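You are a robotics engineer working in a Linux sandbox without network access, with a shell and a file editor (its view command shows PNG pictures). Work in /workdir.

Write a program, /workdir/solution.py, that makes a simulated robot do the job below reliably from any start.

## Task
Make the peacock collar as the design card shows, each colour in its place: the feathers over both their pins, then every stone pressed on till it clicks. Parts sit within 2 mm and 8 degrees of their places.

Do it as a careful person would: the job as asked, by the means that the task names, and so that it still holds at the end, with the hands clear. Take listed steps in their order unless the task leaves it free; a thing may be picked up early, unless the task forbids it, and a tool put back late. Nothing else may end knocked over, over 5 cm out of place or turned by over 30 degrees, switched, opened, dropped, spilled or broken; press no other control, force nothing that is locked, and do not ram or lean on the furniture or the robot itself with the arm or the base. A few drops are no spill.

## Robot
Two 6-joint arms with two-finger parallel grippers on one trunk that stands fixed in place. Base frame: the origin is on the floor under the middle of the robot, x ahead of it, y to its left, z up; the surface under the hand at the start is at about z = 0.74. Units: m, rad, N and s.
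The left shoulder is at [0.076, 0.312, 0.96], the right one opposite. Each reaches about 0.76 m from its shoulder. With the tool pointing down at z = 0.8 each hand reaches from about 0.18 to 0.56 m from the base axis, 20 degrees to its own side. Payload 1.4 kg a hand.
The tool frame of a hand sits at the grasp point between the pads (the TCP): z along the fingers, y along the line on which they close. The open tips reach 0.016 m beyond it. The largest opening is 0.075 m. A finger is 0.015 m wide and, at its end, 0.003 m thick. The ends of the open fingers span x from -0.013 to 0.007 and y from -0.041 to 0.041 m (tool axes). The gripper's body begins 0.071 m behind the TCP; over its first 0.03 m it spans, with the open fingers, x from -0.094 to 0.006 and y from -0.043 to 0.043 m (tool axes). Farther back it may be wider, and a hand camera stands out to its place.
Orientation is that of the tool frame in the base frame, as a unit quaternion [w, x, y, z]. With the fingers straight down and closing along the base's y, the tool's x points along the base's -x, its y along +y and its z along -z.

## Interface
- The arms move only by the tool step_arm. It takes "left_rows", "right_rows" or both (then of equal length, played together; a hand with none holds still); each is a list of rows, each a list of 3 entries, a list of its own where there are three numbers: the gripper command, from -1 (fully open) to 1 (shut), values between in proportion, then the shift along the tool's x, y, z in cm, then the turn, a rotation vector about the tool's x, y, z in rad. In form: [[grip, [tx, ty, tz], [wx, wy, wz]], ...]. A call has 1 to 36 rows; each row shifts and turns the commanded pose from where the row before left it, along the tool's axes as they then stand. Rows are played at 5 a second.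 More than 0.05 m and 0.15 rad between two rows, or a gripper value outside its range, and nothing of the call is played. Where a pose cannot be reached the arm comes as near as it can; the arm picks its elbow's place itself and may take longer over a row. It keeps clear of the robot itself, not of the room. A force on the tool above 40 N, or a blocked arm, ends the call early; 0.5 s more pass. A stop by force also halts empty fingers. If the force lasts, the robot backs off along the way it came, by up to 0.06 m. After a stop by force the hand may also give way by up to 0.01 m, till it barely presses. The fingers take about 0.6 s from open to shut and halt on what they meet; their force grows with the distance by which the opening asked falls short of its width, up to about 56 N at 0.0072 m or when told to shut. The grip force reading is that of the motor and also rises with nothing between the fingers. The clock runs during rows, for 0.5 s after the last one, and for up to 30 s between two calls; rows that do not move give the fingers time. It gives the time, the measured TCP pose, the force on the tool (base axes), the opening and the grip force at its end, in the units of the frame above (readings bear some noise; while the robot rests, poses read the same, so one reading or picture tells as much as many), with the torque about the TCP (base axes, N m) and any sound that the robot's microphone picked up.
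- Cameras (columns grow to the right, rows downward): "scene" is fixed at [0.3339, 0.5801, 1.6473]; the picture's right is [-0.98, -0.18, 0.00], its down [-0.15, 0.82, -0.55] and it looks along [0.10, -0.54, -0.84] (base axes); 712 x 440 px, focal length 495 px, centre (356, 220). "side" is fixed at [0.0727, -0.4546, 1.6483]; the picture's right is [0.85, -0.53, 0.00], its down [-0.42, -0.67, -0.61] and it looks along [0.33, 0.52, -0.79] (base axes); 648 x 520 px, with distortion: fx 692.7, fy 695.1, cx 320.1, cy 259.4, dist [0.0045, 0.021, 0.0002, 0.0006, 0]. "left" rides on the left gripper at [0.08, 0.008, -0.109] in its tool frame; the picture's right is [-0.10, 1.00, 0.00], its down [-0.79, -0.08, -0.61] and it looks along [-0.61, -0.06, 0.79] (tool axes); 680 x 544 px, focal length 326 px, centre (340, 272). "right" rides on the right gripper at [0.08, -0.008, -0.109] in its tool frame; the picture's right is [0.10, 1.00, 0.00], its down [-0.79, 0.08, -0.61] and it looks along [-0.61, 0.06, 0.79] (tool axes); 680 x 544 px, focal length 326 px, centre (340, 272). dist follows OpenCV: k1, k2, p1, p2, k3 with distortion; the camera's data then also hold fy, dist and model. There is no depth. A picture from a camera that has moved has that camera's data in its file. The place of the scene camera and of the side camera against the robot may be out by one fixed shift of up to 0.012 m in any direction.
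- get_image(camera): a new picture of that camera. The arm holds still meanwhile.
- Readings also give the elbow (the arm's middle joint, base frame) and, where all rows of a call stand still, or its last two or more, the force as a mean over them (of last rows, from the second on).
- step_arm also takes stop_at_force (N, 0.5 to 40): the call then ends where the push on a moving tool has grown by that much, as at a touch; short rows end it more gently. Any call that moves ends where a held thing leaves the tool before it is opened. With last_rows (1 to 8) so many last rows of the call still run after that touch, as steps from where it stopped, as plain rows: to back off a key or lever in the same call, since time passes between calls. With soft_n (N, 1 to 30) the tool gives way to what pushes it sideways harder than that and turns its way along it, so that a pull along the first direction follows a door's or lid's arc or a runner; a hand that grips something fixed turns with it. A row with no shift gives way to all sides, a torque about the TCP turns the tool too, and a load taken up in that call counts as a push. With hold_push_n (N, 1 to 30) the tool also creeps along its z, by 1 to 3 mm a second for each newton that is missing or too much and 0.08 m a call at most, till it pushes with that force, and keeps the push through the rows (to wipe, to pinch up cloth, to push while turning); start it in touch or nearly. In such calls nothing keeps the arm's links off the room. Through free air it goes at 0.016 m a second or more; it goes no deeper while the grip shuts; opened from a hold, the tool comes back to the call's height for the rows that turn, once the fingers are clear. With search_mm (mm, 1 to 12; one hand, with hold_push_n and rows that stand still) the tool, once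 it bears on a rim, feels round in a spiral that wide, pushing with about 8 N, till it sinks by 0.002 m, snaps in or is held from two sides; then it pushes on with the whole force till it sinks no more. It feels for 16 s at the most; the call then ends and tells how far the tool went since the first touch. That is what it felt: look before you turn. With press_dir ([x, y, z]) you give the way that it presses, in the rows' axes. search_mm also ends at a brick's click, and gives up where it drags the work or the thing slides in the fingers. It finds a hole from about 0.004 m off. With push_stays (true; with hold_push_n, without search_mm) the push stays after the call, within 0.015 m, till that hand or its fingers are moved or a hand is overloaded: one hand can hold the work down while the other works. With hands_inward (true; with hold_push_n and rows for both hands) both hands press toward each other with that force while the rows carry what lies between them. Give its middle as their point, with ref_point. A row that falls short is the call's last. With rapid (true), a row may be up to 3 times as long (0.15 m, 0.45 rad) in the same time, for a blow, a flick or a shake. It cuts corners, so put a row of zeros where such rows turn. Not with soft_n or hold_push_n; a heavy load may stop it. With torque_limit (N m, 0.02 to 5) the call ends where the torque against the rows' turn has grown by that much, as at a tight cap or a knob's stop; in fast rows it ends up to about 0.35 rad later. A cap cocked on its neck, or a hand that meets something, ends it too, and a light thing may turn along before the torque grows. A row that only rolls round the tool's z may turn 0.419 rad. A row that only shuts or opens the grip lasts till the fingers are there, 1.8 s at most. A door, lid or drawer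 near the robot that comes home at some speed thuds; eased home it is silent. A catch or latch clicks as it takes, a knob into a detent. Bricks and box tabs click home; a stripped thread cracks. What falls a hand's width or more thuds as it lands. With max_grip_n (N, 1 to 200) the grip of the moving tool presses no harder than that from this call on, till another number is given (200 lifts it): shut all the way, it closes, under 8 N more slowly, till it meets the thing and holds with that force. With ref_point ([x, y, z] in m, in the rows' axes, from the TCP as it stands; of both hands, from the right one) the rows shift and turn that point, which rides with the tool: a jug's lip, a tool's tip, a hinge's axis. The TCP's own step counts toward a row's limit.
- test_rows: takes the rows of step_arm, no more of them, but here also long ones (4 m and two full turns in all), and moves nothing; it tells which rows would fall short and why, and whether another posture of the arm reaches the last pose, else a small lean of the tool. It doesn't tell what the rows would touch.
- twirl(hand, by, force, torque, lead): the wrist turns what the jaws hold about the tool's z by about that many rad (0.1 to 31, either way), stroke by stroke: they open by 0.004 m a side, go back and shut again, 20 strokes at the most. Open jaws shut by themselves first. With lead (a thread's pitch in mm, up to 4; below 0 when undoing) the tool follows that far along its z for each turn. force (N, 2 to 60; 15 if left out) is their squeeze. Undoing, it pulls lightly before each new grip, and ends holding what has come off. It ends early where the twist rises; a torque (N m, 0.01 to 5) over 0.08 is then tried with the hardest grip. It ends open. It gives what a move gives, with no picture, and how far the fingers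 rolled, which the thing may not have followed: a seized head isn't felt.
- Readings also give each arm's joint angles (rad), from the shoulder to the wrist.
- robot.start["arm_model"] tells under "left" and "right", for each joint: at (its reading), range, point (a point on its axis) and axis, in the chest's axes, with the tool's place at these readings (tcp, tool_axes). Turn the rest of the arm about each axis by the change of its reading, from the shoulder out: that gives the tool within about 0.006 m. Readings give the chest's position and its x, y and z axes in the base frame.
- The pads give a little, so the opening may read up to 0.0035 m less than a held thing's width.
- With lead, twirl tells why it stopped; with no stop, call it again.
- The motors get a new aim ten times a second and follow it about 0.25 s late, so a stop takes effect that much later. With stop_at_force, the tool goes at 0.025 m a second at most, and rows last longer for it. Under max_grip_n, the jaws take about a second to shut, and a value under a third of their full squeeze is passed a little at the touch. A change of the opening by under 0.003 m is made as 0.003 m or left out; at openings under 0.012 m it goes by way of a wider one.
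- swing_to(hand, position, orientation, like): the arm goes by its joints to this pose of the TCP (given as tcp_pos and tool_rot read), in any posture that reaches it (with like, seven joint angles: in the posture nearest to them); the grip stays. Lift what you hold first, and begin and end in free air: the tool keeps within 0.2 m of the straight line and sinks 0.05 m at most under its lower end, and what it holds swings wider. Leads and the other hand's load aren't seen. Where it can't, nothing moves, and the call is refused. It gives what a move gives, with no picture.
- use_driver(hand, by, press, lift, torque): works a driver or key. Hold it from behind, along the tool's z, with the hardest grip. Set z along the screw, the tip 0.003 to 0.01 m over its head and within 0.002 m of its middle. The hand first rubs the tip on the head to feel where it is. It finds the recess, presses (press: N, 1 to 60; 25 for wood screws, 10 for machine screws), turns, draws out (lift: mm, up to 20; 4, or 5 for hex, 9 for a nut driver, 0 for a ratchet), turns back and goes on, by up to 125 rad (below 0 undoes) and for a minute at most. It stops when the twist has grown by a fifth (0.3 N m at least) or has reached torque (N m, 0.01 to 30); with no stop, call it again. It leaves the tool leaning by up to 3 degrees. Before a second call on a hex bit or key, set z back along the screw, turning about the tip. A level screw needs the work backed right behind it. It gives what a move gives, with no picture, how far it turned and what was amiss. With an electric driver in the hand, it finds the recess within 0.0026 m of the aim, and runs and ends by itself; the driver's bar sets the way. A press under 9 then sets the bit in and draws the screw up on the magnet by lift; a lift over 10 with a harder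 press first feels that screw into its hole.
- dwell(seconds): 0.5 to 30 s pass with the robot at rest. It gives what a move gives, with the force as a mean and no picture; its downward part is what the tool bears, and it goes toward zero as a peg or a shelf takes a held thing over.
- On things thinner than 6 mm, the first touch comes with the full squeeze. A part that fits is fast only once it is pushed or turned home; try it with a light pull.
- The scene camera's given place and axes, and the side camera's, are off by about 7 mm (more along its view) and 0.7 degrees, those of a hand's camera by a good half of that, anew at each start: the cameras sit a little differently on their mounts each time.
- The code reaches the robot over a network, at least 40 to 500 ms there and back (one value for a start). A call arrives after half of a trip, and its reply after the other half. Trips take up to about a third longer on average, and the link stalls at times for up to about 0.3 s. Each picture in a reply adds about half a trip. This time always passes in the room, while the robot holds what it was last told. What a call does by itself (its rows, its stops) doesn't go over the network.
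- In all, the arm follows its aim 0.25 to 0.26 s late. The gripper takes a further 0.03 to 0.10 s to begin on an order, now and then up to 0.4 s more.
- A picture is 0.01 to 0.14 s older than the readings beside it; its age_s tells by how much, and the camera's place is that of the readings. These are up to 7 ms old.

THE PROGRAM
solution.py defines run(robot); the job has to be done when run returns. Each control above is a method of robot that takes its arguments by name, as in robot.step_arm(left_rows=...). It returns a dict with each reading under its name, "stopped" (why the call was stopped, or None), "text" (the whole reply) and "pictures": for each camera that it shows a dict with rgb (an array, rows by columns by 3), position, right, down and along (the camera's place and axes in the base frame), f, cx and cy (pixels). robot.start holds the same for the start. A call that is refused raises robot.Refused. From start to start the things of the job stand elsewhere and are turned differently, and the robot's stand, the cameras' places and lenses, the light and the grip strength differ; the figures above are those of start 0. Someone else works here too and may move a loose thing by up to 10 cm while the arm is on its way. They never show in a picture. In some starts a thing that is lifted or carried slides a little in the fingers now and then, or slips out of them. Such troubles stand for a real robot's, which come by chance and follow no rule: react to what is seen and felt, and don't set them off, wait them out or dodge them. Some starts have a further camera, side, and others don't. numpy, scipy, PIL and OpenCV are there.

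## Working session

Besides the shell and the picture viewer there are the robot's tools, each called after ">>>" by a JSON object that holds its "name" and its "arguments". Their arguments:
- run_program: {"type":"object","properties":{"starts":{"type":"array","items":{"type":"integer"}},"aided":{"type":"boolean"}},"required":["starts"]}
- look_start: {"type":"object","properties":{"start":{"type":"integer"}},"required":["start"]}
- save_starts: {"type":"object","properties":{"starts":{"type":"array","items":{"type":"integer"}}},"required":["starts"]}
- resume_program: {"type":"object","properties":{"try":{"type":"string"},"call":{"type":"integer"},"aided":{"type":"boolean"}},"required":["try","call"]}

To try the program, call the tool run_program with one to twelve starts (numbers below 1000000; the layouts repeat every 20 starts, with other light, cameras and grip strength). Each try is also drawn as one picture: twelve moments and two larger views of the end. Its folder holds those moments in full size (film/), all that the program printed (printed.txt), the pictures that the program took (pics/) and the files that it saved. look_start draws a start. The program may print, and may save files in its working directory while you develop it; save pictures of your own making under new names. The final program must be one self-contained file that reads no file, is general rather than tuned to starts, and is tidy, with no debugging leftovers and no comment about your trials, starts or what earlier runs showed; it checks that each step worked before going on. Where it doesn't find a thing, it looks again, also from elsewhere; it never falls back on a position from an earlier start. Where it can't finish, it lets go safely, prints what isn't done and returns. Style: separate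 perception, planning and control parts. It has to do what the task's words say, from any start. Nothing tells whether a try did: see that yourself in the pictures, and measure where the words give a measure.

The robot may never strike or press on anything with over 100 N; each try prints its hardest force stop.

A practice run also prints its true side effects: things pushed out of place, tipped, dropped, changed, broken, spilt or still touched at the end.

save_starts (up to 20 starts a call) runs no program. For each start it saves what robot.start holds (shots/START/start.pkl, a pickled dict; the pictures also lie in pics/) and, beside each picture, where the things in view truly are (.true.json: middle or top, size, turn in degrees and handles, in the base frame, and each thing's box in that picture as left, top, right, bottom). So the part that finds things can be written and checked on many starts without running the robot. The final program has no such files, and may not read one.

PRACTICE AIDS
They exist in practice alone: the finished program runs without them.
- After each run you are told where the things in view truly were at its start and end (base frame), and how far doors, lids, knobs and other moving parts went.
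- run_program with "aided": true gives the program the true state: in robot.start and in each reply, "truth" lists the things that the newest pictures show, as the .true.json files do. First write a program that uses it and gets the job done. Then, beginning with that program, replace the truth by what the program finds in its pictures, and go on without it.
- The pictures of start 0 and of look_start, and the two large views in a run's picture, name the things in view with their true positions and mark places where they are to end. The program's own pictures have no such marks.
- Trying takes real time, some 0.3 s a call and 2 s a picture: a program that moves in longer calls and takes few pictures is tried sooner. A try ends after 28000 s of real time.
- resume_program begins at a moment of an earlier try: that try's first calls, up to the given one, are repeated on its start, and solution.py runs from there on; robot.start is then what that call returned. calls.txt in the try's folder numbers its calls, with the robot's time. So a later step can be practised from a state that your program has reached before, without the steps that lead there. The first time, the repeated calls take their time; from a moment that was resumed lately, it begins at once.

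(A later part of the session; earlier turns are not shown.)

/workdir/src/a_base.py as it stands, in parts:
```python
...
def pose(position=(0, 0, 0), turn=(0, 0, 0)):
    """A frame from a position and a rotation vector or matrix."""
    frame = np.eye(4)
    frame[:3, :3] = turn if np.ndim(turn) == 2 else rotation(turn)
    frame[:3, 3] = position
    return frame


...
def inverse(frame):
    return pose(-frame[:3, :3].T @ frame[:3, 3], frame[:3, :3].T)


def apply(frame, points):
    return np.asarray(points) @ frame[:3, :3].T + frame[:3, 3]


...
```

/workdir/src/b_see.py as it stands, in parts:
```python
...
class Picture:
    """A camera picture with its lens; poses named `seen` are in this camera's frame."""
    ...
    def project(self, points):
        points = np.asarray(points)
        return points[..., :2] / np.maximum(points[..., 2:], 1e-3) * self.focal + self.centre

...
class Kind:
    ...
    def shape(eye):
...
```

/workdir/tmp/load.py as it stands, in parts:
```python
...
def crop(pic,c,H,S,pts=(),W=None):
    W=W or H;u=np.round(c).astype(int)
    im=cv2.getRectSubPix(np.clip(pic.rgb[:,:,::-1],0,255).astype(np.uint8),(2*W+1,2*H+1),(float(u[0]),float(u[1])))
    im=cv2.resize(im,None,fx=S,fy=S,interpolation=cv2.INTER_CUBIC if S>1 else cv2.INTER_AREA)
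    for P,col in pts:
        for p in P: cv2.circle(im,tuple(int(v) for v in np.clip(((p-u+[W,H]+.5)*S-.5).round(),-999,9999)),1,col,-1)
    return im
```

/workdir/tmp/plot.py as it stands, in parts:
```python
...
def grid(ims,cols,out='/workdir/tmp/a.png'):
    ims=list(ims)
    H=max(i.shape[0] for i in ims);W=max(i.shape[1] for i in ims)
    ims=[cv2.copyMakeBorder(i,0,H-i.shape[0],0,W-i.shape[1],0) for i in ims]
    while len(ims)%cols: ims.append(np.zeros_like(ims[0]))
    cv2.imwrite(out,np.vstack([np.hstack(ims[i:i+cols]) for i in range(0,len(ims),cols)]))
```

```bash
cd /workdir && cat src/b_see.py && cat tmp/load.py && cat tmp/devlib.py
```

```text
# ======================================================================================
# Perception
# ======================================================================================

HUES = {"orange": 18, "green": 110, "teal": 180, "blue": 231, "purple": 280}
# Mixes of red, green and blue that are higher on a thing than on what surrounds it.
CHANNELS = {"gold": (1, 0, -0.7), "bezel": (1, 0, -1), "red": (0.8, 0.2, 0),
            "dark": (-0.3, -0.5, -0.2), "orange": (1, -1.3, 0), "green": (-0.8, 1, -0.2),
            "teal": (-1, 0.6, 0.4), "blue": (-0.6, -0.4, 1), "purple": (0.3, -1, 0.7)}


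class Picture:
    """A camera picture with its lens; poses named `seen` are in this camera's frame."""

    def __init__(self, shot, gains=(1, 1, 1)):
        self.rgb = shot["rgb"].astype(np.float32) * np.float32(gains)
        self.focal = shot["f"]
        self.centre = np.array([shot["cx"], shot["cy"]]) - 0.5
        axes = nearest_rotation(np.array([shot["right"], shot["down"], shot["along"]]).T)
        self.camera = pose(shot["position"], axes)
        self.hidden = np.zeros(self.rgb.shape[:2], np.uint8)
        self._channels = {}

    def project(self, points):
        points = np.asarray(points)
        return points[..., :2] / np.maximum(points[..., 2:], 1e-3) * self.focal + self.centre

    def project_world(self, points):
        return self.project(apply(inverse(self.camera), points))

    def rays(self, pixels):
        flat = (np.asarray(pixels, float) - self.centre) / self.focal
        return np.concatenate([flat, np.ones(flat.shape[:-1] + (1,))], -1)

    def channel(self, name):
        if name not in self._channels:
            self._channels[name] = self.rgb @ np.float32(CHANNELS[name])
        return self._channels[name]

    def covered(self, polygons, margin=2):
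        """The mask of hidden pixels with these outlines added."""
        mask = self.hidden.copy()
        for polygon in polygons:
            corners = [np.clip(polygon, -5000, 5000).round().astype(np.int32)]
            cv2.fillPoly(mask, corners, 1)
            cv2.polylines(mask, corners, True, 1, 2 * margin + 1)
        return mask

    def shows(self, pixels, mask=None, border=5):
        mask = self.hidden if mask is None else mask
        height, width = mask.shape
        u, v = np.moveaxis(np.clip(pixels, -1, 5000).round().astype(int), -1, 0)
        inside = (u >= border) & (u < width - border) & (v >= border) & (v < height - border)
        return inside & (mask[np.clip(v, 0, height - 1), np.clip(u, 0, width - 1)] == 0)

    def colour_at(self, points):
        """The median colour of those of these points (camera frame) that are in sight."""
        pixels = self.project(points)
        pixels = pixels[self.shows(pixels)].round().astype(int)
        return np.median(self.rgb[pixels[:, 1], pixels[:, 0]], 0) if len(pixels) > 2 else None

    def top_view(self, middle, half_size, height, step):
        """The level plane at this height as seen from above: colours, validity, points."""
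        x, y = (np.arange(-h, h, step) + m for m, h in zip(middle, half_size))
        points = np.stack(np.broadcast_arrays(x[None], y[:, None], height), -1)
        pixels = self.project_world(points).astype(np.float32)
        colours = cv2.remap(self.rgb, pixels[..., 0], pixels[..., 1], cv2.INTER_LINEAR)
        return colours, self.shows(pixels, border=1), points


def hue_and_saturation(rgb):
    hsv = cv2.cvtColor(np.float32(rgb).reshape(-1, 1, 3), cv2.COLOR_RGB2HSV).reshape(np.shape(rgb))
    return hsv[..., 0], hsv[..., 1]


def colour_masks(rgb):
    """For each colour of the kit, where the picture has it."""
    hue, saturation = hue_and_saturation(rgb)
    lit = np.ptp(rgb, axis=-1) > 14
    spans = {"green": (70, 148, 0.25), "teal": (148, 205, 0.25), "blue": (205, 252, 0.25),
             "purple": (252, 320, 0.22), "orange": (4, 29, 0.62)}
    return {name: lit & (hue >= low) & (hue < high) & (saturation > least)
            for name, (low, high, least) in spans.items()}


def colour_name(rgb):
    if rgb is None:
        return None
    return next((name for name, mask in colour_masks(rgb[None]).items() if mask[0]), None)


# ---- fitting a known shape to the edges in a picture -----------------------------------

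@dataclass
class Marks:
    """Points on a thing's contour, with the directions across and along it."""
    points: np.ndarray
    outward: np.ndarray
    along: np.ndarray
    channel: str
    line: bool = False      # a thin bright line rather than an edge
    sigma: float = 0.3      # pixels
    contrast: float = 3.0


@dataclass
class Fit:
    seen: np.ndarray
    share: float            # of the marks in sight, those that lie on an edge
    count: int
    information: np.ndarray
    pixels: np.ndarray      # where those edges are


def find_edges(picture, seen, marks, reach, mask):
    """Searches across each mark; gives the found pixels, the normals, which are in sight and
    which were found."""
    pixels = picture.project(apply(seen, marks.points))
    along = unit(picture.project(apply(seen, marks.points + 1e-4 * marks.along)) - pixels)
    outward = picture.project(apply(seen, marks.points + 1e-4 * marks.outward)) - pixels
    normals = along[:, ::-1] * (1, -1)
    normals *= np.where((normals * outward).sum(1) < 0, -1, 1)[:, None]
    steps = np.arange(-reach - 2.5, reach + 2.6, 0.25)
    samples = (pixels[:, None, None] + steps[:, None, None] * normals[:, None, None]
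               + np.array([-0.8, 0, 0.8])[:, None] * along[:, None, None])
    profile = map_coordinates(picture.channel(marks.channel), [samples[..., 1], samples[..., 0]],
                              order=1, mode="nearest").mean(2)
    if marks.line:
        response = gaussian_filter1d(profile, 3, axis=1) - gaussian_filter1d(profile, 6, axis=1)
    else:
        response = -4 * gaussian_filter1d(profile, 2.5, axis=1, order=1)
    response, steps = response[:, 10:-10], steps[10:-10]
    peaks = np.zeros_like(response)
    peaks[:, 1:-1] = response[:, 1:-1] * (
        (response[:, 1:-1] >= response[:, :-2]) & (response[:, 1:-1] > response[:, 2:]))
    best = np.clip((peaks * (1 - 0.5 * (steps / reach) ** 2)).argmax(1), 1, len(steps) - 2)
    rows = np.arange(len(best))
    before, top, after = (response[rows, best + k] for k in (-1, 0, 1))
    offset = steps[best] + 0.125 * (before - after) / np.minimum(before - 2 * top + after, -1e-6)
    found = pixels + np.clip(offset, -reach, reach)[:, None] * normals
    in_sight = picture.shows(pixels, mask)
    return (found, normals, in_sight,
            in_sight & picture.shows(found, mask) & (peaks[rows, best] > marks.contrast))


def pixel_slopes(picture, points):
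    """How the pixels of these points (camera frame) move with the points."""
    slopes = np.zeros((len(points), 2, 3))
    slopes[:, 0, 0] = slopes[:, 1, 1] = 1
    slopes[:, :, 2] = -points[:, :2] / points[:, 2:]
    return slopes * (picture.focal / points[:, 2])[:, None, None]


def fit_shape(picture, guess, shape, spread, reaches, mask=None, prior=None):
    """Fits a pose to the picture. `shape(eye)` gives the marks seen from a point in the thing's
    frame; `spread` is how far the pose may lie from the prior (shift and turn, own axes)."""
    seen, prior = guess, guess if prior is None else prior
    stiffness = np.diag(1 / np.square(spread))
    for reach in reaches:
        groups = shape(inverse(seen)[:3, 3])
        found, normals, in_sight, good = (np.concatenate(part) for part in zip(
            *(find_edges(picture, seen, marks, reach, mask) for marks in groups)))
        points = np.concatenate([marks.points for marks in groups])[good]
        sigma = np.concatenate([np.full(len(marks.points), marks.sigma) for marks in groups])[good]
        found, normals = found[good], normals[good]
        for _ in range(4):
            in_camera = apply(seen, points)
            misses = ((found - picture.project(in_camera)) * normals).sum(1)
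            pull = np.einsum("ni,nij->nj", normals, pixel_slopes(picture, in_camera)) @ seen[:3, :3]
            slopes = np.hstack([pull, np.cross(points, pull)])
            weights = 1 / (np.maximum(1.5 * sigma, reach / 4) ** 2 + misses ** 2)
            information = slopes.T @ (weights[:, None] * slopes)
            step = np.linalg.solve(
                information + stiffness, slopes.T @ (weights * misses)
                + stiffness @ difference(inverse(seen) @ prior, np.eye(4)))
            seen = seen @ pose(step[:3], step[3:])
    close = abs(misses) < 0.5 + sigma
    return Fit(seen, close.sum() / max(in_sight.sum(), 1), int(close.sum()), information,
               found[close])


def ring_marks(radius, height, angles, channel, inward=False, middle=(0, 0, 0), **more):
    out = spokes(angles)
    return Marks(out * radius + height * UP + middle, -out if inward else out, np.cross(UP, out),
                 channel, **more)


# ---- the collar ------------------------------------------------------------------------

def ray_half_width(radius):
    return 4.92 * MM + (radius - 80 * MM) * 0.0543


def collar_shape(eye):
    inner = np.arange(33, 328, 3) * DEG
    inner = inner[(spokes(inner) @ eye) > BAND_INNER - 0.1 * eye[2]]  # not behind the neck form
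    gaps = (RAY_ANGLES[1:] + RAY_ANGLES[:-1])[:, None] / 2 + np.linspace(-5, 5, 5) * DEG
    outer = np.r_[gaps.ravel(), np.arange(33, 84, 3) * DEG, np.arange(-33, -84, -3) * DEG]
    points, outward = [], []
    for out in spokes(RAY_ANGLES):
        across = np.cross(UP, out)
        for radius, side in itertools.product(np.arange(77, 113, 2.5) * MM, (-1, 1)):
            points.append(radius * out + side * ray_half_width(radius) * across)
            outward.append(side * across - 0.0543 * out)
        points += [RAY_END * out + k * MM * across for k in (-1, 0, 1)]
        outward += [out] * 3
    return [ring_marks(BAND_INNER, 0, inner, "gold", inward=True),
            ring_marks(BAND_OUTER, 0, outer, "gold"),
            Marks(np.array(points), np.array(outward), np.cross(UP, outward), "gold")]


def collar_pattern(step, yaw):
    """A top view of the collar: 1 on it, negative beside it, summing to nothing."""
    axis = np.arange(-0.125, 0.125 + step / 2, step)
    x, y = np.meshgrid(axis, axis)
    radius, angle = np.hypot(x, y), np.arctan2(y, x) - yaw
    beside = abs(wrap(angle[..., None] - RAY_ANGLES)).min(-1) * radius
    gold = (radius > BAND_INNER) & (radius < BAND_OUTER) & (abs(wrap(angle)) > 15 * DEG)
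    gold |= (radius > BAND_INNER) & (radius < RAY_END) & (beside < ray_half_width(radius))
    near = cv2.dilate(np.uint8(gold), np.ones((7, 7), np.uint8)).astype(bool) & ~gold
    return np.float32(gold / gold.sum() - near / near.sum())


def search_collar(picture, middle, half_size):
    """Looks for the collar anywhere in this part of the table; gives a fit or None."""
    step = 2 * MM
    colours, valid, points = picture.top_view(middle, np.add(half_size, 0.125), COLLAR_Z, step)
    gold = np.float32(np.clip(colours @ np.float32(CHANNELS["gold"]), 0, 110))
    gold[~valid] = 50
    best = (0,)
    for yaw in np.arange(-40, 41, 3) * DEG:
        pattern = collar_pattern(step, yaw)
        _, score, _, (u, v) = cv2.minMaxLoc(cv2.matchTemplate(gold, pattern, cv2.TM_CCORR))
        if score > best[0]:
            best = (score, level_pose(points[v + len(pattern) // 2, u + len(pattern) // 2], yaw))
    if best[0] < 10:
        return None
    return fit_collar(picture, inverse(picture.camera) @ best[1], rough=True)


def fit_collar(picture, guess, mask=None, rough=False):
    spread = np.r_[[20 * MM] * 3, [5 * DEG] * 3] if rough else np.r_[[5 * MM] * 3, [DEG] * 3]
    reaches = (12, 10, 8, 6, 5, 4, 3, 2, 2) if rough else (7, 5, 3, 2, 1.5)
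    fit = fit_shape(picture, guess, collar_shape, spread, reaches, mask)
    return fit if fit.share > 0.6 and fit.count > 35 else None


# ---- feathers and stones ---------------------------------------------------------------

@dataclass(frozen=True)
class Kind:
    name: str               # "feather" or "stone"
    colour: str
    large: bool = False

    @property
    def is_feather(self):
        return self.name == "feather"

    @property
    def width(self):
        return 2 * (FEATHER_EDGES[self.large][:, 1].max() if self.is_feather else STONE_RADIUS)

    def __str__(self):
        return f"{'large ' * self.large}{self.colour} {self.name}"


def body_points(kind):
    """Points whose convex hull is the part."""
    if kind.is_feather:
        edge = np.c_[FEATHER_EDGES[kind.large], np.zeros(len(FEATHER_EDGES[kind.large]))]
        edge = np.r_[edge, edge * (1, -1, 1)]
        return np.r_[edge, edge + FEATHER_HEIGHT * UP]
    ring = spokes(np.arange(16) * np.pi / 8) * STONE_RADIUS
    return np.r_[ring, ring + BEZEL_HEIGHT * UP, 0.5 * ring + STONE_HEIGHT * UP]


def outline(picture, seen, points):
    return cv2.convexHull(np.float32(picture.project(apply(seen, points))))[:, 0]


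def feather_shape(_eye):
    angles = np.arange(8, 353, 6) * DEG
    oval = spokes(angles) * (*EYE_AXES, 0) + (EYE_OFFSET, 0, FEATHER_HEIGHT)
    out = unit(spokes(angles) * (*EYE_AXES[::-1], 0))
    x = np.r_[np.arange(14, 30.5, 1), 38, 39, 40] * MM
    quill = np.c_[x, 0 * x, 0 * x + FEATHER_HEIGHT]
    hole = np.r_[np.arange(25, 160, 22), np.arange(-25, -160, -22)] * DEG
    return [Marks(oval, out, np.cross(UP, out), "red", line=True, sigma=0.2),
            Marks(quill, 0 * quill + (0, 1, 0), 0 * quill + (1, 0, 0), "red", line=True, sigma=0.2),
            ring_marks(HOLE_RADIUS, FEATHER_HEIGHT, hole, "dark", middle=(HOLE_SPACING, 0, 0),
                       sigma=0.4)]


def stone_shape(colour):
    def shape(eye):
        facing = np.arctan2(eye[1], eye[0])
        toward, across = spokes([facing, facing + np.pi / 2])
        gem = np.array([GEM_RADIUS, GEM_RADIUS, STONE_HEIGHT - BEZEL_HEIGHT])
        sight = unit((eye - BEZEL_HEIGHT * UP) / gem)
        away = np.cross(across, sight)
        away *= np.sign(away[2])
        angles = np.linspace(-80, 80, 17)[:, None] * DEG
        horizon = np.cos(angles) * away + np.sin(angles) * across
        groups = [
            ring_marks(GEM_RADIUS, BEZEL_HEIGHT, facing + np.linspace(-85, 85, 21) * DEG, colour,
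                       contrast=2),
            Marks(horizon * gem + BEZEL_HEIGHT * UP, unit(horizon / gem),
                  unit(np.cross(sight, horizon) * gem), colour, contrast=2, sigma=0.45)]
        if np.hypot(eye[0], eye[1]) > 0.35 * eye[2]:
            heights = np.repeat(np.linspace(0.8, 4.8, 5) * MM, 2)[:, None]
            sides = np.tile([across, -across], (5, 1)) + toward * STONE_RADIUS / np.hypot(*eye[:2])
            groups += [
                ring_marks(STONE_RADIUS, 0, facing + np.linspace(-80, 80, 19) * DEG, "bezel",
                           contrast=2),
                Marks(unit(sides) * STONE_RADIUS + heights * UP, sides, 0 * sides + UP, "bezel",
                      contrast=2)]
        return groups
    return shape


def part_shape(kind):
    return feather_shape if kind.is_feather else stone_shape(kind.colour)


def face_points(kind):
    """Points on the plain coloured top of a part."""
    ring = spokes(np.arange(12) * np.pi / 6)
    if kind.is_feather:
        return np.r_[ring * 5.5 * MM, ring * 7 * MM] + FEATHER_HEIGHT * UP
    return np.r_[ring * 2.5 * MM + 10.7 * MM * UP, ring * 4.5 * MM + 10 * MM * UP]


def fit_part(picture, kind, guess, spread, reaches=(5, 4, 3, 2, 1.5), mask=None):
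    """Fits a part near a guess; None unless both its shape and its colour are there."""
    fit = fit_shape(picture, guess, part_shape(kind), spread, reaches, mask)
    if fit.share < 0.6 or fit.count < (35 if kind.is_feather else 22):
        return None
    colour = picture.colour_at(apply(fit.seen, face_points(kind)))
    return fit if colour_name(colour) == kind.colour else None


def lying_spread(height, tilt=0.7 * DEG):
    return np.array([10 * MM, 10 * MM, height, tilt, tilt, 20 * DEG])


def guess_parts(picture, middle, half_size):
    """Coloured patches that have the size of a part, as (kind, world pose) guesses."""
    step = 0.75 * MM
    colours, valid, points = picture.top_view(middle, half_size, REST_Z + FEATHER_HEIGHT, step)
    for colour, mask in colour_masks(cv2.GaussianBlur(colours, (0, 0), 0.8)).items():
        mask = np.uint8(mask & valid)
        if colour == "orange":
            mask = cv2.morphologyEx(mask, cv2.MORPH_OPEN, np.ones((5, 5), np.uint8))
        mask = cv2.morphologyEx(mask, cv2.MORPH_CLOSE, np.ones((5, 5), np.uint8))
        count, labels, stats, _ = cv2.connectedComponentsWithStats(mask)
        for label in range(1, count):
            area = stats[label, cv2.CC_STAT_AREA] * (step / MM) ** 2
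            if not 50 < area < 3200:
                continue
            patch = points[labels == label]
            centre = patch.mean(0)
            if area < 420:
                sight = centre - picture.camera[:3, 3]
                foot = centre + sight * (2 * MM / sight[2]) - 8 * MM * UP
                yield Kind("stone", colour), level_pose(foot, 0)
            elif area > 600:
                axis = np.linalg.eigh(np.cov(patch[:, :2].T))[1][:, 1]
                large = bool(area > 1500 and np.ptp(patch[:, :2] @ axis) > 73 * MM)
                for sign in (1, -1):
                    direction = np.r_[sign * axis, 0]
                    eye = centre - (1.5 if large else 6) * MM * direction - FEATHER_HEIGHT * UP
                    yield (Kind("feather", colour, large),
                           level_pose(eye, np.arctan2(direction[1], direction[0])))
import sys,glob,pickle,os;sys.path.insert(0,'/workdir/tmp')
for _f in sorted(glob.glob('/workdir/src/[a-e]_*.py')): exec(compile(open(_f).read(),_f,'exec'))
from plot import panel,grid
np.set_printoptions(suppress=True,linewidth=200,precision=2)
def crop(pic,c,H,S,pts=(),W=None):
    W=W or H;u=np.round(c).astype(int)
    im=cv2.getRectSubPix(np.clip(pic.rgb[:,:,::-1],0,255).astype(np.uint8),(2*W+1,2*H+1),(float(u[0]),float(u[1])))
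    im=cv2.resize(im,None,fx=S,fy=S,interpolation=cv2.INTER_CUBIC if S>1 else cv2.INTER_AREA)
    for P,col in pts:
        for p in P: cv2.circle(im,tuple(int(v) for v in np.clip(((p-u+[W,H]+.5)*S-.5).round(),-999,9999)),1,col,-1)
    return im
import numpy as np, pickle, time, os, sys
from scipy.spatial.transform import Rotation as Rot
def q2R(q): return Rot.from_quat([q[1],q[2],q[3],q[0]]).as_matrix()
IDX=[0,1,3,4,5,6]
class Kin:
    def __init__(s,start,h):
        m=start['arm_model'][h]
        s.q0=np.array(m['at'])[IDX]
        s.pt=np.array(m['point'])[IDX]+np.array([0,0,0.96]);s.ax=np.array(m['axis'])[IDX]
        s.ax/=np.linalg.norm(s.ax,axis=1)[:,None]
        s.p=np.array(m['tcp'])+np.array([0,0,0.96]);s.R=Rot.from_matrix(np.array(m['tool_axes']).T).as_matrix()
    def fk(s,q,jac=False):
        R=np.eye(3);t=np.zeros(3);A=[];Pp=[]
        for i in range(6):
            A.append(R@s.ax[i]);Pp.append(R@s.pt[i]+t)
            Ri=Rot.from_rotvec(s.ax[i]*(q[i]-s.q0[i])).as_matrix()
            t=R@(s.pt[i]-Ri@s.pt[i])+t;R=R@Ri
        p=R@s.p+t;Rt=R@s.R
        if jac:
            A=np.array(A);J=np.vstack([np.cross(A,p-np.array(Pp)).T,A.T]);return p,Rt,J
        return p,Rt
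    def ik(s,p,R,q):
        q=np.array(q,float)
        for _ in range(60):
            p1,R1,J=s.fk(q,True)
            e=np.r_[p-p1,Rot.from_matrix(R@R1.T).as_rotvec()]
            d=np.linalg.solve(J,e);q+=d*min(1,0.3/max(1e-9,abs(d).max()))
            q[2]=max(q[2],0.3)
            if abs(d).max()<1e-7:break
        else: raise ValueError('ik %s'%p)
        return q
def down(yaw,pitch=0,roll=0):
    return Rot.from_euler('ZYX',[yaw,-pitch,roll]).as_matrix()@np.diag([-1.,1,-1])
LOG=[]
class Arm:
    def __init__(s,robot,h):
        s.robot=robot;s.h=h;s.K=Kin(robot.start,h);s.qc=s.K.q0.copy();s.g=-1;s.r=robot.start;s.tag=''
    def goq(s,q,g=None,n=None,hold=0,**kw):
        if g is not None:s.g=g
        p0,R0=s.K.fk(s.qc);p1,R1=s.K.fk(q)
        n=n or int(max(1,np.ceil(np.linalg.norm(p1-p0)/0.025),np.ceil(abs(q-s.qc).max()/0.1)))
        return s.path([s.qc+(q-s.qc)*(i+1)/n for i in range(n)]+[q]*hold,**kw)
    def path(s,qs,**kw):
        rows=[];p0,R0=s.K.fk(s.qc)
        for q in qs:
            p1,R1=s.K.fk(q)
            rows.append([s.g,(R0.T@(p1-p0)*100).tolist(),Rot.from_matrix(R0.T@R1).as_rotvec().tolist()]);p0,R0=p1,R1
        s.qc=np.array(qs[-1])
        s.r=r=s.robot.step_arm(**{s.h+'_rows':rows},**kw)
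        if r['stopped'] or 'out of reach' in r['text']: print('!!',r['stopped'],r['text'])
        LOG.append(dict(k='move',h=s.h,qc=s.qc.copy(),r=r,tag=s.tag))
        return r
    def go(s,p,R,**kw):
        return s.goq(s.K.ik(np.array(p),R,s.qc),**kw)
    def look(s):
        r=s.robot.get_image(camera=s.h)
        LOG.append(dict(k='pic',h=s.h,qc=s.qc.copy(),r=s.r,pic=r['pictures'][s.h],truth=r.get('truth'),tag=s.tag))
        return r['pictures'][s.h]
def save(): pickle.dump(LOG,open('log.pkl','wb'))
```

View /workdir/tmp/a.png

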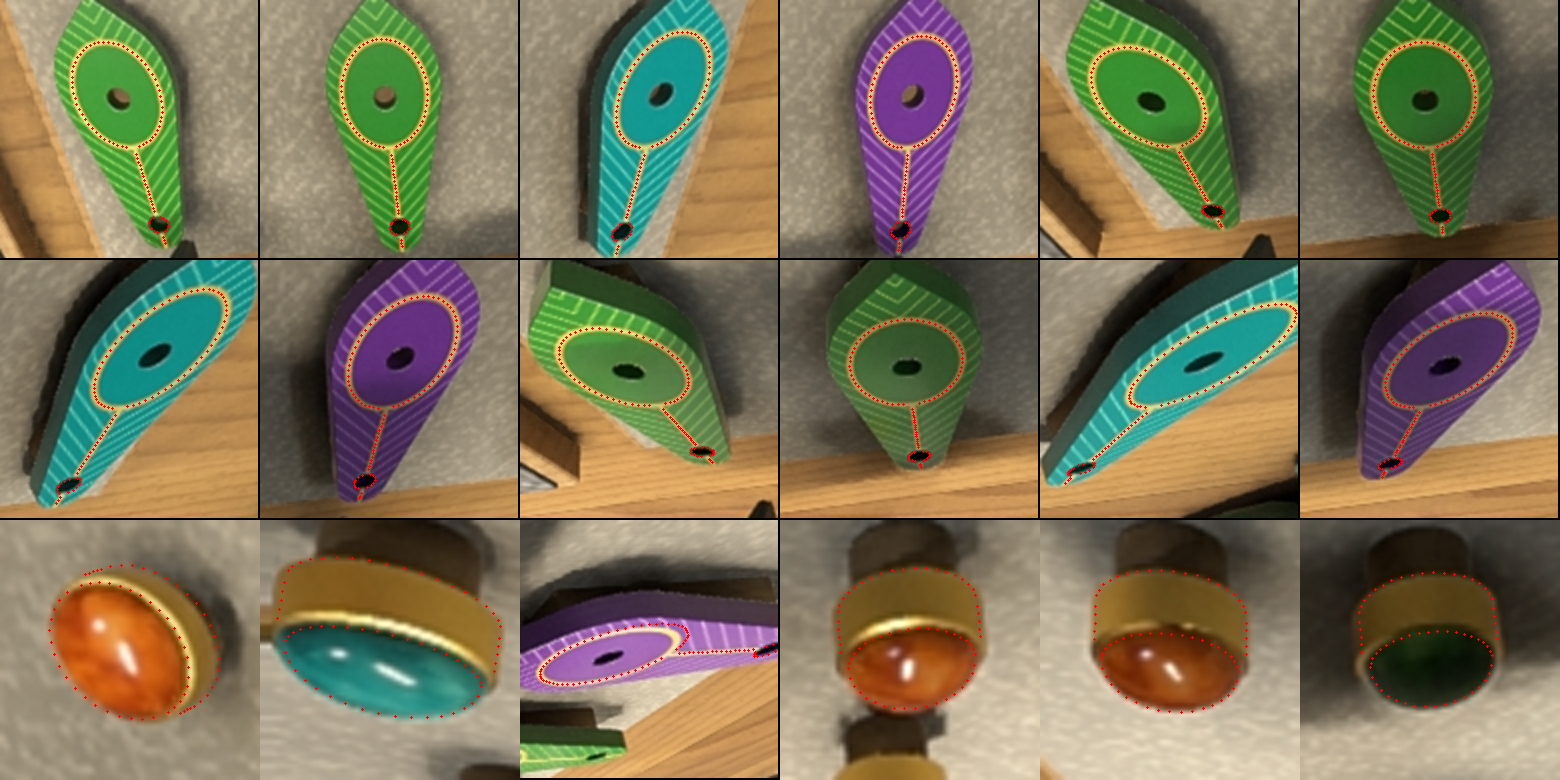

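```bash
cd /workdir && cat tmp/fe1.py tmp/ba.py tmp/cal.py tmp/plot.py; cat solution.py | tail -30; ls runs/004_start3 runs/004_start3/pics | head -80
```

```text
exec(open('/workdir/tmp/load.py').read())
L=pickle.load(open('runs/004_start3/log.pkl','rb'))
P=[e for e in L if e['k']=='pic' and e['tag']=='parts'];ims=[];OBS=[]
for i,e in enumerate(P):
    pic=Picture(e['pic']);rv,dt=((2.3,-1.2,0.3),(-5,-14,-3)) if e['h']=='left' else((-1,-2.8,-.2),(-8,-3,-10))
    pic.camera=pose(pic.camera[:3,3]+np.array(dt)*MM,rotation(np.radians(rv))@pic.camera[:3,:3])
    pts=np.array([[255,222],[272,230],[272,400],[440,400],[428,215],[442,205],[650,380],[600,544],[150,544],[100,390]])
    if e['h']=='right':pts[:,0]=680-pts[:,0]
    pic.hidden=pic.covered([pts])
    for kind,g in guess_parts(pic,(0.37,0.3 if e['h']=='left' else -0.25),(0.14,0.13)):
        f=fit_shape(pic,inverse(pic.camera)@g,part_shape(kind),lying_spread(5*MM,2*DEG),(9,7,5,4,3,2,1.5))
        W=pic.camera@f.seen
        if f.share>0.5:
            print(i,kind,'%.2f %d'%(f.share,f.count),W[:3,3]*1e3,'%.1f'%(yaw_of(W)/DEG),W[:2,2]/DEG,'d %.0f'%(f.seen[2,3]*1e3))
            OBS.append((i,kind,f.seen))
            if f.seen[2,3]<0.16 and len(ims)<18: ims.append(crop(pic,pic.project(apply(f.seen,[0.008*kind.is_feather,0,0.005])),64 if kind.is_feather else 32,2 if kind.is_feather else 4,[(np.concatenate([pic.project(apply(f.seen,m.points)) for m in part_shape(kind)(inverse(f.seen)[:3,3])]),(0,0,255))]))
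grid(ims,6);pickle.dump([(i,(k.name,k.colour,k.large),s) for i,k,s in OBS],open('tmp/obs.pkl','wb'))
import pickle,sys,cv2;sys.path.insert(0,'tmp')
from kin import *
from plot import *
from cam import *
from scipy.optimize import least_squares
from scipy.ndimage import map_coordinates,gaussian_filter1d
np.set_printoptions(suppress=True,linewidth=200,precision=2)
# g: r_in r_out step w0(80) w1(110) r_end   (mm,deg)
G0=np.array([60,73.3,24.5,4.9,6.5,117,46,67.5,89])
def contour(g):
    ri,ro,a1,w0,w1,re,a2,a3,a4=g;ANG=np.array([-a4,-a3,-a2,-a1,0,a1,a2,a3,a4]);P=[];N=[];kind=[]
    for a in np.radians(np.arange(-150,151,3.)):
        d=np.array([-np.cos(a),np.sin(a)]);P.append(ri*d);N.append(-d);kind.append(0)
    for a in list(np.arange(95,148,3.))+list(-np.arange(95,148,3.))+[k+o for k in (-78.5,-57,-35.5,-12.3,12.3,35.5,57,78.5) for o in(-4.5,-1.5,1.5,4.5)]:
        a=np.radians(a);d=np.array([-np.cos(a),np.sin(a)]);P.append(ro*d);N.append(d);kind.append(1)
    for k in range(-4,5):
        a=np.radians(ANG[k+4]);d=np.array([-np.cos(a),np.sin(a)]);n=np.array([-d[1],d[0]])
        for r in np.arange(77,113,2.5):
            for s in(-1,1):
                P.append(r*d+s*n*(w0+(w1-w0)*(r-80)/30));m=s*n-d*(w1-w0)/30;N.append(m/np.linalg.norm(m));kind.append(2)
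        for o in(-1,0,1): P.append(re*d+o*n);N.append(d);kind.append(3)
    z=np.zeros((len(P),1))
    return np.hstack([P,z])*1e-3,np.hstack([N,z]),np.array(kind)
def feat(rgb):
    f=rgb.astype(np.float32);return f[...,0]-0.7*f[...,2]
def search(F,cam,P,N,L):
    uv=cam.proj(P);T=np.cross(N,[0,0,1.]);t=cam.proj(P+T*1e-4)-uv;t/=np.linalg.norm(t,axis=1)[:,None]
    n=np.c_[-t[:,1],t[:,0]];n*=np.sign(((cam.proj(P+N*1e-4)-uv)*n).sum(1))[:,None]
    s=np.arange(-L-2,L+2.01,0.25)
    pr=0
    for o in(-1,0,1):
        X=uv[:,None]+s[None,:,None]*n[:,None]+o*t[:,None]
        pr=pr+map_coordinates(F,[X[...,1],X[...,0]],order=1,cval=np.nan)/3
    gr=-gaussian_filter1d(pr,2.5,axis=1,order=1)*4
    gr=np.nan_to_num(gr[:,8:-8]);s=s[8:-8]
    i=np.clip((gr*(1-0.3*(s/L)**2)).argmax(1),1,len(s)-2);k=np.arange(len(i))
    a,b,c=gr[k,i-1],gr[k,i],gr[k,i+1];d=s[i]+0.25*np.clip(0.5*(a-c)/np.minimum(a-2*b+c,-1e-6),-1,1)
    ok=(b>8)&(abs(d)<L-0.3)&np.isfinite(pr).all(1)
    return uv+d[:,None]*n,n,ok
def fingermask(rgb,h):
    m=np.zeros(rgb.shape[:2],np.uint8)
    pts=np.array([[255,222],[272,230],[272,400],[440,400],[428,215],[442,205],[650,380],[600,544],[150,544],[100,390]])
    if h=='right':pts[:,0]=680-pts[:,0]
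    cv2.fillPoly(m,[pts],1);return m
def track(F,M,cam,g,Ls):
    P,N,kind=contour(g)
    for L in Ls:
        m,n,ok=search(F,cam,P,N,L)
        v=cam.t-P;ok&=~((kind==0)&((v*N).sum(1)>0))
        ok&=map_coordinates(M,[np.nan_to_num(m[:,1]),np.nan_to_num(m[:,0])],order=0)==0
        sc=max(0.4,L/4)
        r=least_squares(lambda x:np.r_[((cam.moved(x).proj(P[ok])-m[ok])*n[ok]).sum(1),x[:3]*20,x[3:]*5],np.zeros(6),loss='cauchy',f_scale=sc,x_scale=[1e-3]*3+[1e-2]*3)
        cam=cam.moved(r.x)
    return cam,(m,n,ok),r.fun[:-6]
def tolocal(cam,c,yaw):
    Rz=Rot.from_euler('z',yaw).as_matrix();return Cam(R=Rz.T@cam.R,t=Rz.T@(cam.t-c))
def coarse(F,M,cam,g):
    P,N,kind=contour(g);Fb=cv2.GaussianBlur(F,(0,0),2);best=None
    for yaw in np.arange(-6,7,1.5):
      for dx in np.arange(-16,17,2):
        for dy in np.arange(-16,17,2):
            Rz=Rot.from_euler('z',yaw,degrees=True).as_matrix();c=Cam(R=Rz@cam.R,t=Rz@cam.t+np.array([dx,dy,0])*1e-3)
            a=c.proj(P[::3]-N[::3]*.002).astype(np.float32);b=c.proj(P[::3]+N[::3]*.002).astype(np.float32)
            s=np.clip(cv2.remap(Fb,a[None,:,0],a[None,:,1],1)-cv2.remap(Fb,b[None,:,0],b[None,:,1],1),-30,30).sum()
            if best is None or s>best[0]:best=(s,c)
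    return best[1]
if __name__=='__main__':
    L=pickle.load(open('runs/004_start3/log.pkl','rb'))
    Pc=[e for e in L if e['k']=='pic' and e['tag']=='collar']
    C=np.array([0.392,0.028,0.757]);g=G0.copy();cams=[];D=[]
    for e in Pc:
        F=feat(e['pic']['rgb']);M=fingermask(F,e['h']);cam=coarse(F,M,tolocal(Cam(e['pic']),C,0.04),g)
        cam,d,res=track(F,M,cam,g,[10,8,6,5,4,3,2,2]);cams.append(cam);D.append((F,M));print(d[2].sum(),np.median(abs(res)))
    for it in range(4):
        obs=[track(F,M,c,g,[4,3,2])[1] for (F,M),c in zip(D,cams)]
        def fun(x):
            gg=g.copy();gg[[0,2,3,4,5,6,7,8]]+=x[:8];P=contour(gg)[0]
            return np.concatenate([((c.moved(x[8+6*i:14+6*i]*1e-3).proj(P[ok])-m[ok])*n[ok]).sum(1) for i,(c,(m,n,ok)) in enumerate(zip(cams,obs))])
        r=least_squares(fun,np.zeros(8+6*len(cams)),loss='cauchy',f_scale=0.4,max_nfev=15)
        g[[0,2,3,4,5,6,7,8]]+=r.x[:8];cams=[c.moved(r.x[8+6*i:14+6*i]*1e-3) for i,c in enumerate(cams)]
        print(g,np.median(abs(r.fun)))
    pickle.dump((g,[(c.R,c.t) for c in cams]),open('tmp/ba.pkl','wb'))
    for e,c in zip(Pc,cams):
        c0=tolocal(Cam(e['pic']),C,0.04);Rt=q2R(e['r'][e['h']+'_tool_rot']);pt=np.array(e['r'][e['h']+'_tcp_pos'])
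        cw=Cam(e['pic']);tip=cw.R.T@(pt+Rt@[0,0,0.016]-cw.t)
        print(e['h'],np.array(e['r'][e['h']+'_joint angles'])[IDX],'cam',(c.t-c0.t)*1e3,'tip',(c.t+c.R@tip-c0.t-c0.R@tip)*1e3,'rot',np.degrees(Rot.from_matrix(c.R@c0.R.T).as_rotvec()))
import sys;sys.path.insert(0,'tmp')
from ba import *
L=pickle.load(open('runs/004_start3/log.pkl','rb'));st=pickle.load(open('shots/3/start.pkl','rb'))
Pc=[e for e in L if e['k']=='pic' and e['tag']=='collar']
g,cs=pickle.load(open('tmp/ba.pkl','rb'))
h='left';K=Kin(st,h);D=[]
for e,(R,t) in zip(Pc,cs):
    if e['h']!=h:continue
    cw=Cam(e['pic']);pt=np.array(e['r'][h+'_tcp_pos']);Rt=q2R(e['r'][h+'_tool_rot'])
    D.append((cw,pt,Rt,R,t*0.995,np.array(e['r'][h+'_joint angles'])[IDX]))
mR=Rot.from_matrix([d[2].T@d[0].R for d in D]).mean().as_matrix();mt=np.mean([d[2].T@(d[0].t-d[1]) for d in D],0)
print(mR,mt*1e3,np.std([d[2].T@(d[0].t-d[1]) for d in D],0)*1e3)
Q=[K.ik(d[0].t-d[0].R@mR.T@mt,d[0].R@mR.T,d[5]) for d in D]
print((np.array(Q)-[d[5] for d in D]).std(0)*1e3)
def model(x,q,use):
    p,R,J=K.fk(q,True);com=R@[-0.044,0,-0.12]
    grav=-(J[2]+np.cross(J[3:].T,com)[:,2])
    p,R=K.fk(q+x[:6]+x[15:21]*grav*use)
    return p+R@(mt+x[6:9]),R@Rot.from_rotvec(x[9:12]).as_matrix()@mR
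def res(x,use,S):
    Rz=Rot.from_rotvec([x[21],x[22],x[14]]).as_matrix();C=np.array([0.392+x[12],0.028+x[13],0.757+x[23]]);o=[]
    for q,d in zip(Q,D):
        t,R=model(x,q,use);Rm=Rz@d[3];tip=mR.T@([0,0,.016]-mt)
        o.append(np.r_[(Rz@d[4]+C+Rm@tip-t-R@tip)*1e3,np.degrees(Rot.from_matrix(Rm@R.T).as_rotvec())])
    return np.array(o)
for name,use,tilt in(('offsets',0,1e-6),('+sag',1,1e-6),('+tilt',1,.01)):
    S=np.r_[[.03]*6,[.005]*3,[.05]*3,.05,.05,.1,[.05]*6,tilt,tilt,.003]
    r=least_squares(lambda x:np.r_[(res(x*S,use,S)/[.6,.6,.2,.05,.05,.15]).ravel(),x],np.zeros(24));x=r.x*S
    print(name,'dq',x[:6]*1e3,'mount',x[6:9]*1e3,np.degrees(x[9:12]),'C',x[12:15]*1e3,'sag',x[15:21]*1e3,x[21:]*1e3);print(res(x,use,S).std(0))
    if name=='+sag':print(res(x,use,S))
import cv2,numpy as np
COL=[(200,60,0),(0,0,220),(0,150,0),(160,0,160),(0,140,200),(90,90,90)]
def panel(series,title='',W=480,H=380,lines=True):
    im=np.full((H,W,3),255,np.uint8)
    X=np.concatenate([np.asarray(s[0],float) for s in series]);Y=np.concatenate([np.asarray(s[1],float) for s in series])
    x0,x1,y0,y1=np.nanmin(X),np.nanmax(X),np.nanmin(Y),np.nanmax(Y)
    dx=(x1-x0) or 1;dy=(y1-y0) or 1;x0-=dx*.04;x1+=dx*.04;y0-=dy*.05;y1+=dy*.05
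    f=lambda x,y:(int(45+(x-x0)/(x1-x0)*(W-50)),int(H-20-(y-y0)/(y1-y0)*(H-25)))
    def ticks(a,b):
        s=10**np.floor(np.log10((b-a)/3));s*= 5 if (b-a)/s>20 else 2 if (b-a)/s>9 else 1
        return np.arange(np.ceil(a/s)*s,b,s)
    for t in ticks(x0,x1): cv2.line(im,f(t,y0),f(t,y1),(225,)*3);cv2.putText(im,'%g'%round(t,6),(f(t,y0)[0]-10,H-5),0,0.38,(0,0,0))
    for t in ticks(y0,y1): cv2.line(im,f(x0,t),f(x1,t),(225,)*3);cv2.putText(im,'%g'%round(t,6),(2,f(x0,t)[1]+4),0,0.38,(0,0,0))
    for k,(x,y) in enumerate(series):
        P=[f(a,b) for a,b in zip(x,y) if np.isfinite(b)]
        for p in P: cv2.circle(im,p,2,COL[k%6],-1)
        if lines: cv2.polylines(im,[np.array(P)],False,COL[k%6],1,cv2.LINE_AA)
    cv2.putText(im,title,(50,16),0,0.5,(0,0,0))
    return im
def grid(ims,cols,out='/workdir/tmp/a.png'):
    ims=list(ims)
    H=max(i.shape[0] for i in ims);W=max(i.shape[1] for i in ims)
    ims=[cv2.copyMakeBorder(i,0,H-i.shape[0],0,W-i.shape[1],0) for i in ims]
    while len(ims)%cols: ims.append(np.zeros_like(ims[0]))
    cv2.imwrite(out,np.vstack([np.hstack(ims[i:i+cols]) for i in range(0,len(ims),cols)]))
    finally: save()
def main(robot):
    L=Arm(robot,'left');R=Arm(robot,'right');rng=np.random.default_rng(0)
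    R.go([0.3,-0.32,0.95],down(0))
    L.go((0.36,0.06,0.83),down(-0.3,0.15))
    q0=L.qc.copy();J=L.K.fk(q0,True)[2];up=np.linalg.solve(J,[0,0,1,0,0,0])
    DB=np.array([4,20,16,8,8,7])*1e-3
    sg=np.sign(-up);sg[[0,4,5]]=1
    for name,lift,n in(('C',0.022,2),):
        L.tag=name
        for k in range(12):
            t=q0+rng.uniform(-5,5,6)*1e-3
            b=t+up*lift-sg*DB; b[[0,4,5]]-=np.array([0.012,0.02,0.02])
            m=t+up*lift+sg*DB; m[1:4]=b[1:4]
            e=t+sg*DB
            L.path([(L.qc+b)/2,b,b,m]+[m+(e-m)*(i+1)/n for i in range(n)]+[e]);LOG[-1]['t']=t
            L.look()
    L.tag='W'
    L.goq(q0,n=1)
    for k in range(14):
        t=q0.copy();t[3:]+=rng.uniform(-5,5,3)*1e-3
        b=t.copy();b[3:]-=0.03
        e=t.copy();e[3:]+=DB[3:]
        L.path([b,b,e,e,e,t]);LOG[-1]['t']=t
        L.look()
    L.tag='P'
    for amp in (0.8,1.0,1.2,1.4,1.6,1.8,2.0,2.3):
        for s in (1,1,-1,-1):
            q=np.array(L.r['left_joint angles'])[IDX]
            L.path([q,q+s*amp*np.array([6,19,16,11,10,10])*1e-3,q]);LOG[-1]['t']=(q,amp,s)
runs/004_start3:
calls.txt
film
film.png
log.pkl
pics
printed.txt
solution.py

runs/004_start3/pics:
000_left.json
000_left.png
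000_right.json
000_right.png
000_scene.json
000_scene.png
000_side.json
000_side.png
003_left.json
003_left.png
006_left.json
006_left.png
008_left.json
008_left.png
010_left.json
010_left.png
012_left.json
012_left.png
015_left.json
015_left.png
017_left.json
017_left.png
020_left.json
020_left.png
022_left.json
022_left.png
024_left.json
024_left.png
027_left.json
027_left.png
029_left.json
029_left.png
032_left.json
032_left.png
035_left.json
035_left.png
039_left.json
039_left.png
044_left.json
044_left.png
048_left.json
048_left.png
053_left.json
053_left.png
057_left.json
057_left.png
062_left.json
062_left.png
066_left.json
066_left.png
071_left.json
071_left.png
075_left.json
075_left.png
080_left.json
080_left.png
084_left.json
084_left.png
089_left.json
089_left.png
093_left.json
093_left.png
098_left.json
098_left.png
102_left.json
102_left.png
107_left.json
107_left.png
111_left.json
111_left.png
```

View /workdir/start0/pics/000_scene.png

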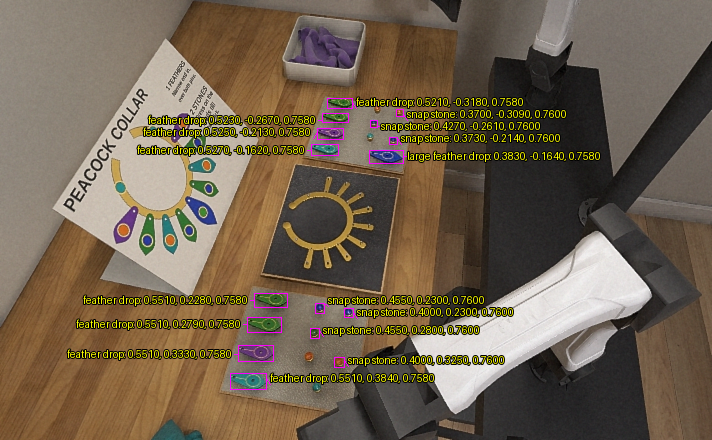

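```bash
cd /workdir && cat > tmp/fi0.py <<'E'
exec(open('/workdir/tmp/load.py').read())
L=pickle.load(open('runs/004_start3/log.pkl','rb'))
P=[e for e in L if e['k']=='pic' and e['tag']=='fingers']
print([(e['h'],e['r'][e['h']+'_gripper_width']) for e in P])
ims=[]
for e in P:
    if e['h']=='left': ims.append(e['pic']['rgb'][:,:,::-1])
ims=[ims[0],ims[1],ims[2],ims[4]]
grid([np.clip(255*(i/255.)**0.6,0,255).astype(np.uint8) for i in ims],2)
E
python3 tmp/fi0.py
```

```text
[('left', 0.075), ('left', 0.056), ('left', 0.038), ('left', 0.026), ('left', 0.015), ('left', 0.0), ('right', 0.075), ('right', 0.075), ('right', 0.075), ('right', 0.075), ('right', 0.056), ('right', 0.038), ('right', 0.026), ('right', 0.015), ('right', 0.0)]
```

View /workdir/tmp/a.png

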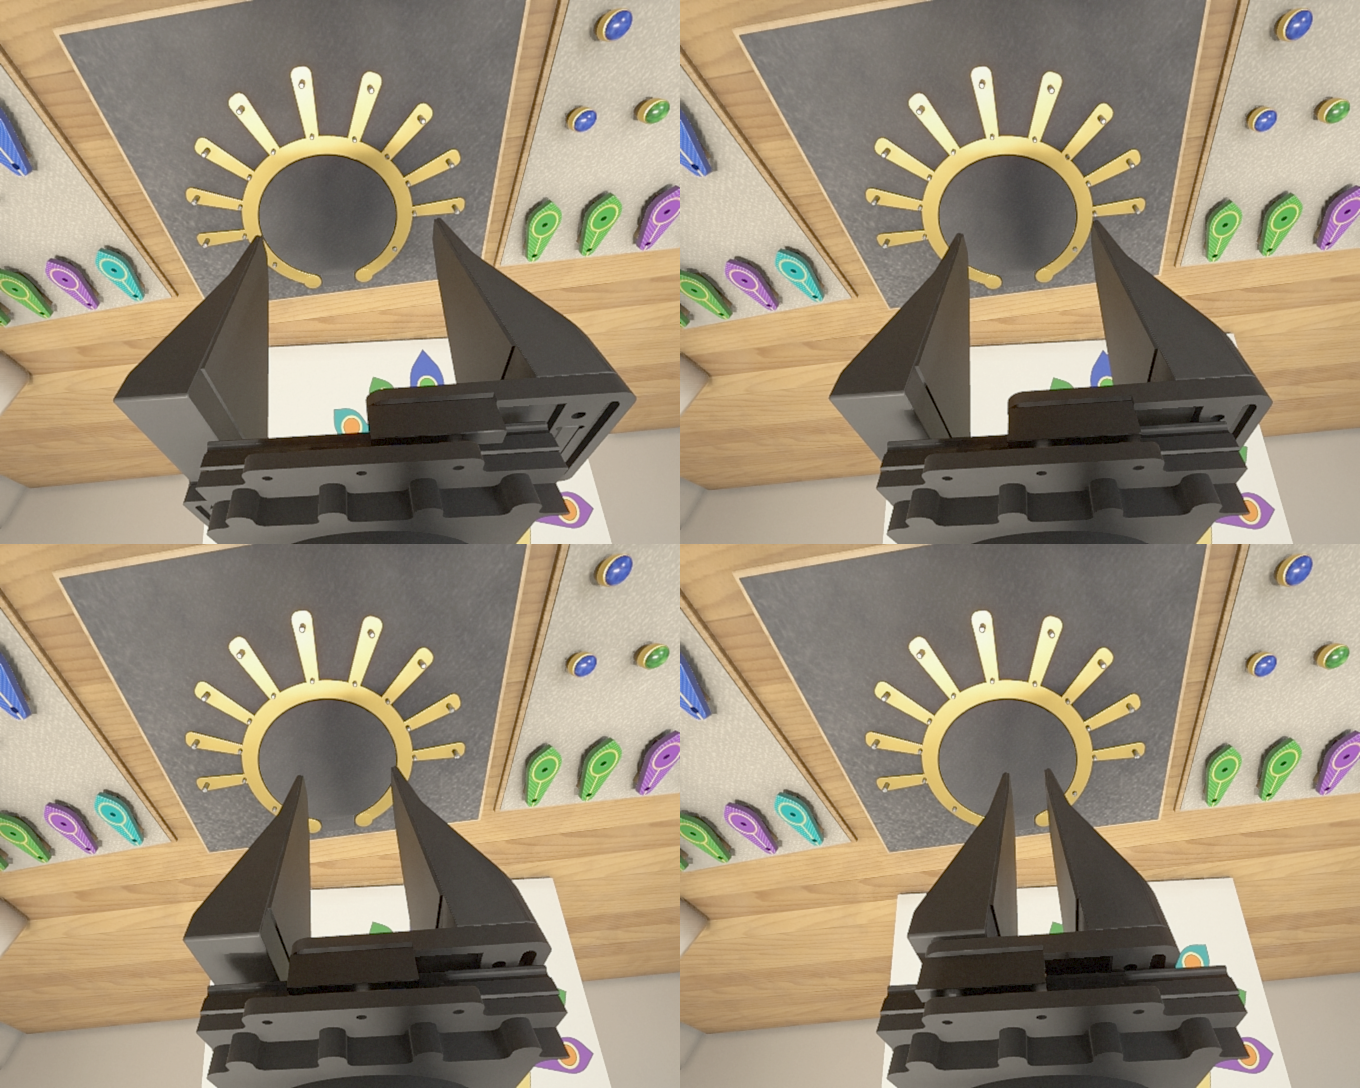

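```bash
cd /workdir && cat > tmp/fi1.py <<'E'
exec(open('/workdir/tmp/load.py').read())
from scipy.spatial.transform import Rotation as Rot
L=pickle.load(open('runs/004_start3/log.pkl','rb'))
ims=[]
for h in HANDS:
    P=[e for e in L if e['k']=='pic' and e['h']==h and e['r'][h+'_gripper_width']>0.074 and e['tag']!='ramp']
    M=np.max([e['pic']['rgb'] for e in P],0);e=P[0]
    pic=Picture(dict(e['pic'],rgb=M));q=e['r'][h+'_tool_rot']
    T=pose(e['r'][h+'_tcp_pos'],Rot.from_quat(q[1:]+q[:1]).as_matrix());seen=inverse(pic.camera)@T
    for s in(-1,1):
        pts=np.array([(7,s*37.5,16),(7,s*40.5,16),(-3,s*37.5,16),(-13,s*37.5,4)])*MM
        px=pic.project(apply(seen,pts))
        ims.append(crop(pic,px[0]+(0,25),40,6,[(px,(0,0,255))],W=30))
    ims.append(crop(pic,(340,330),150,1.3,W=280))
ims=[np.clip(255*(i/255.)**0.7,0,255).astype(np.uint8) for i in ims]
cv2.imwrite('tmp/a.png',np.vstack([np.hstack([cv2.copyMakeBorder(i,0,486-i.shape[0],0,0,0) for i in ims[k:k+3]]) for k in(0,3)]))
E
python3 tmp/fi1.py
```

```text
(no output)
```

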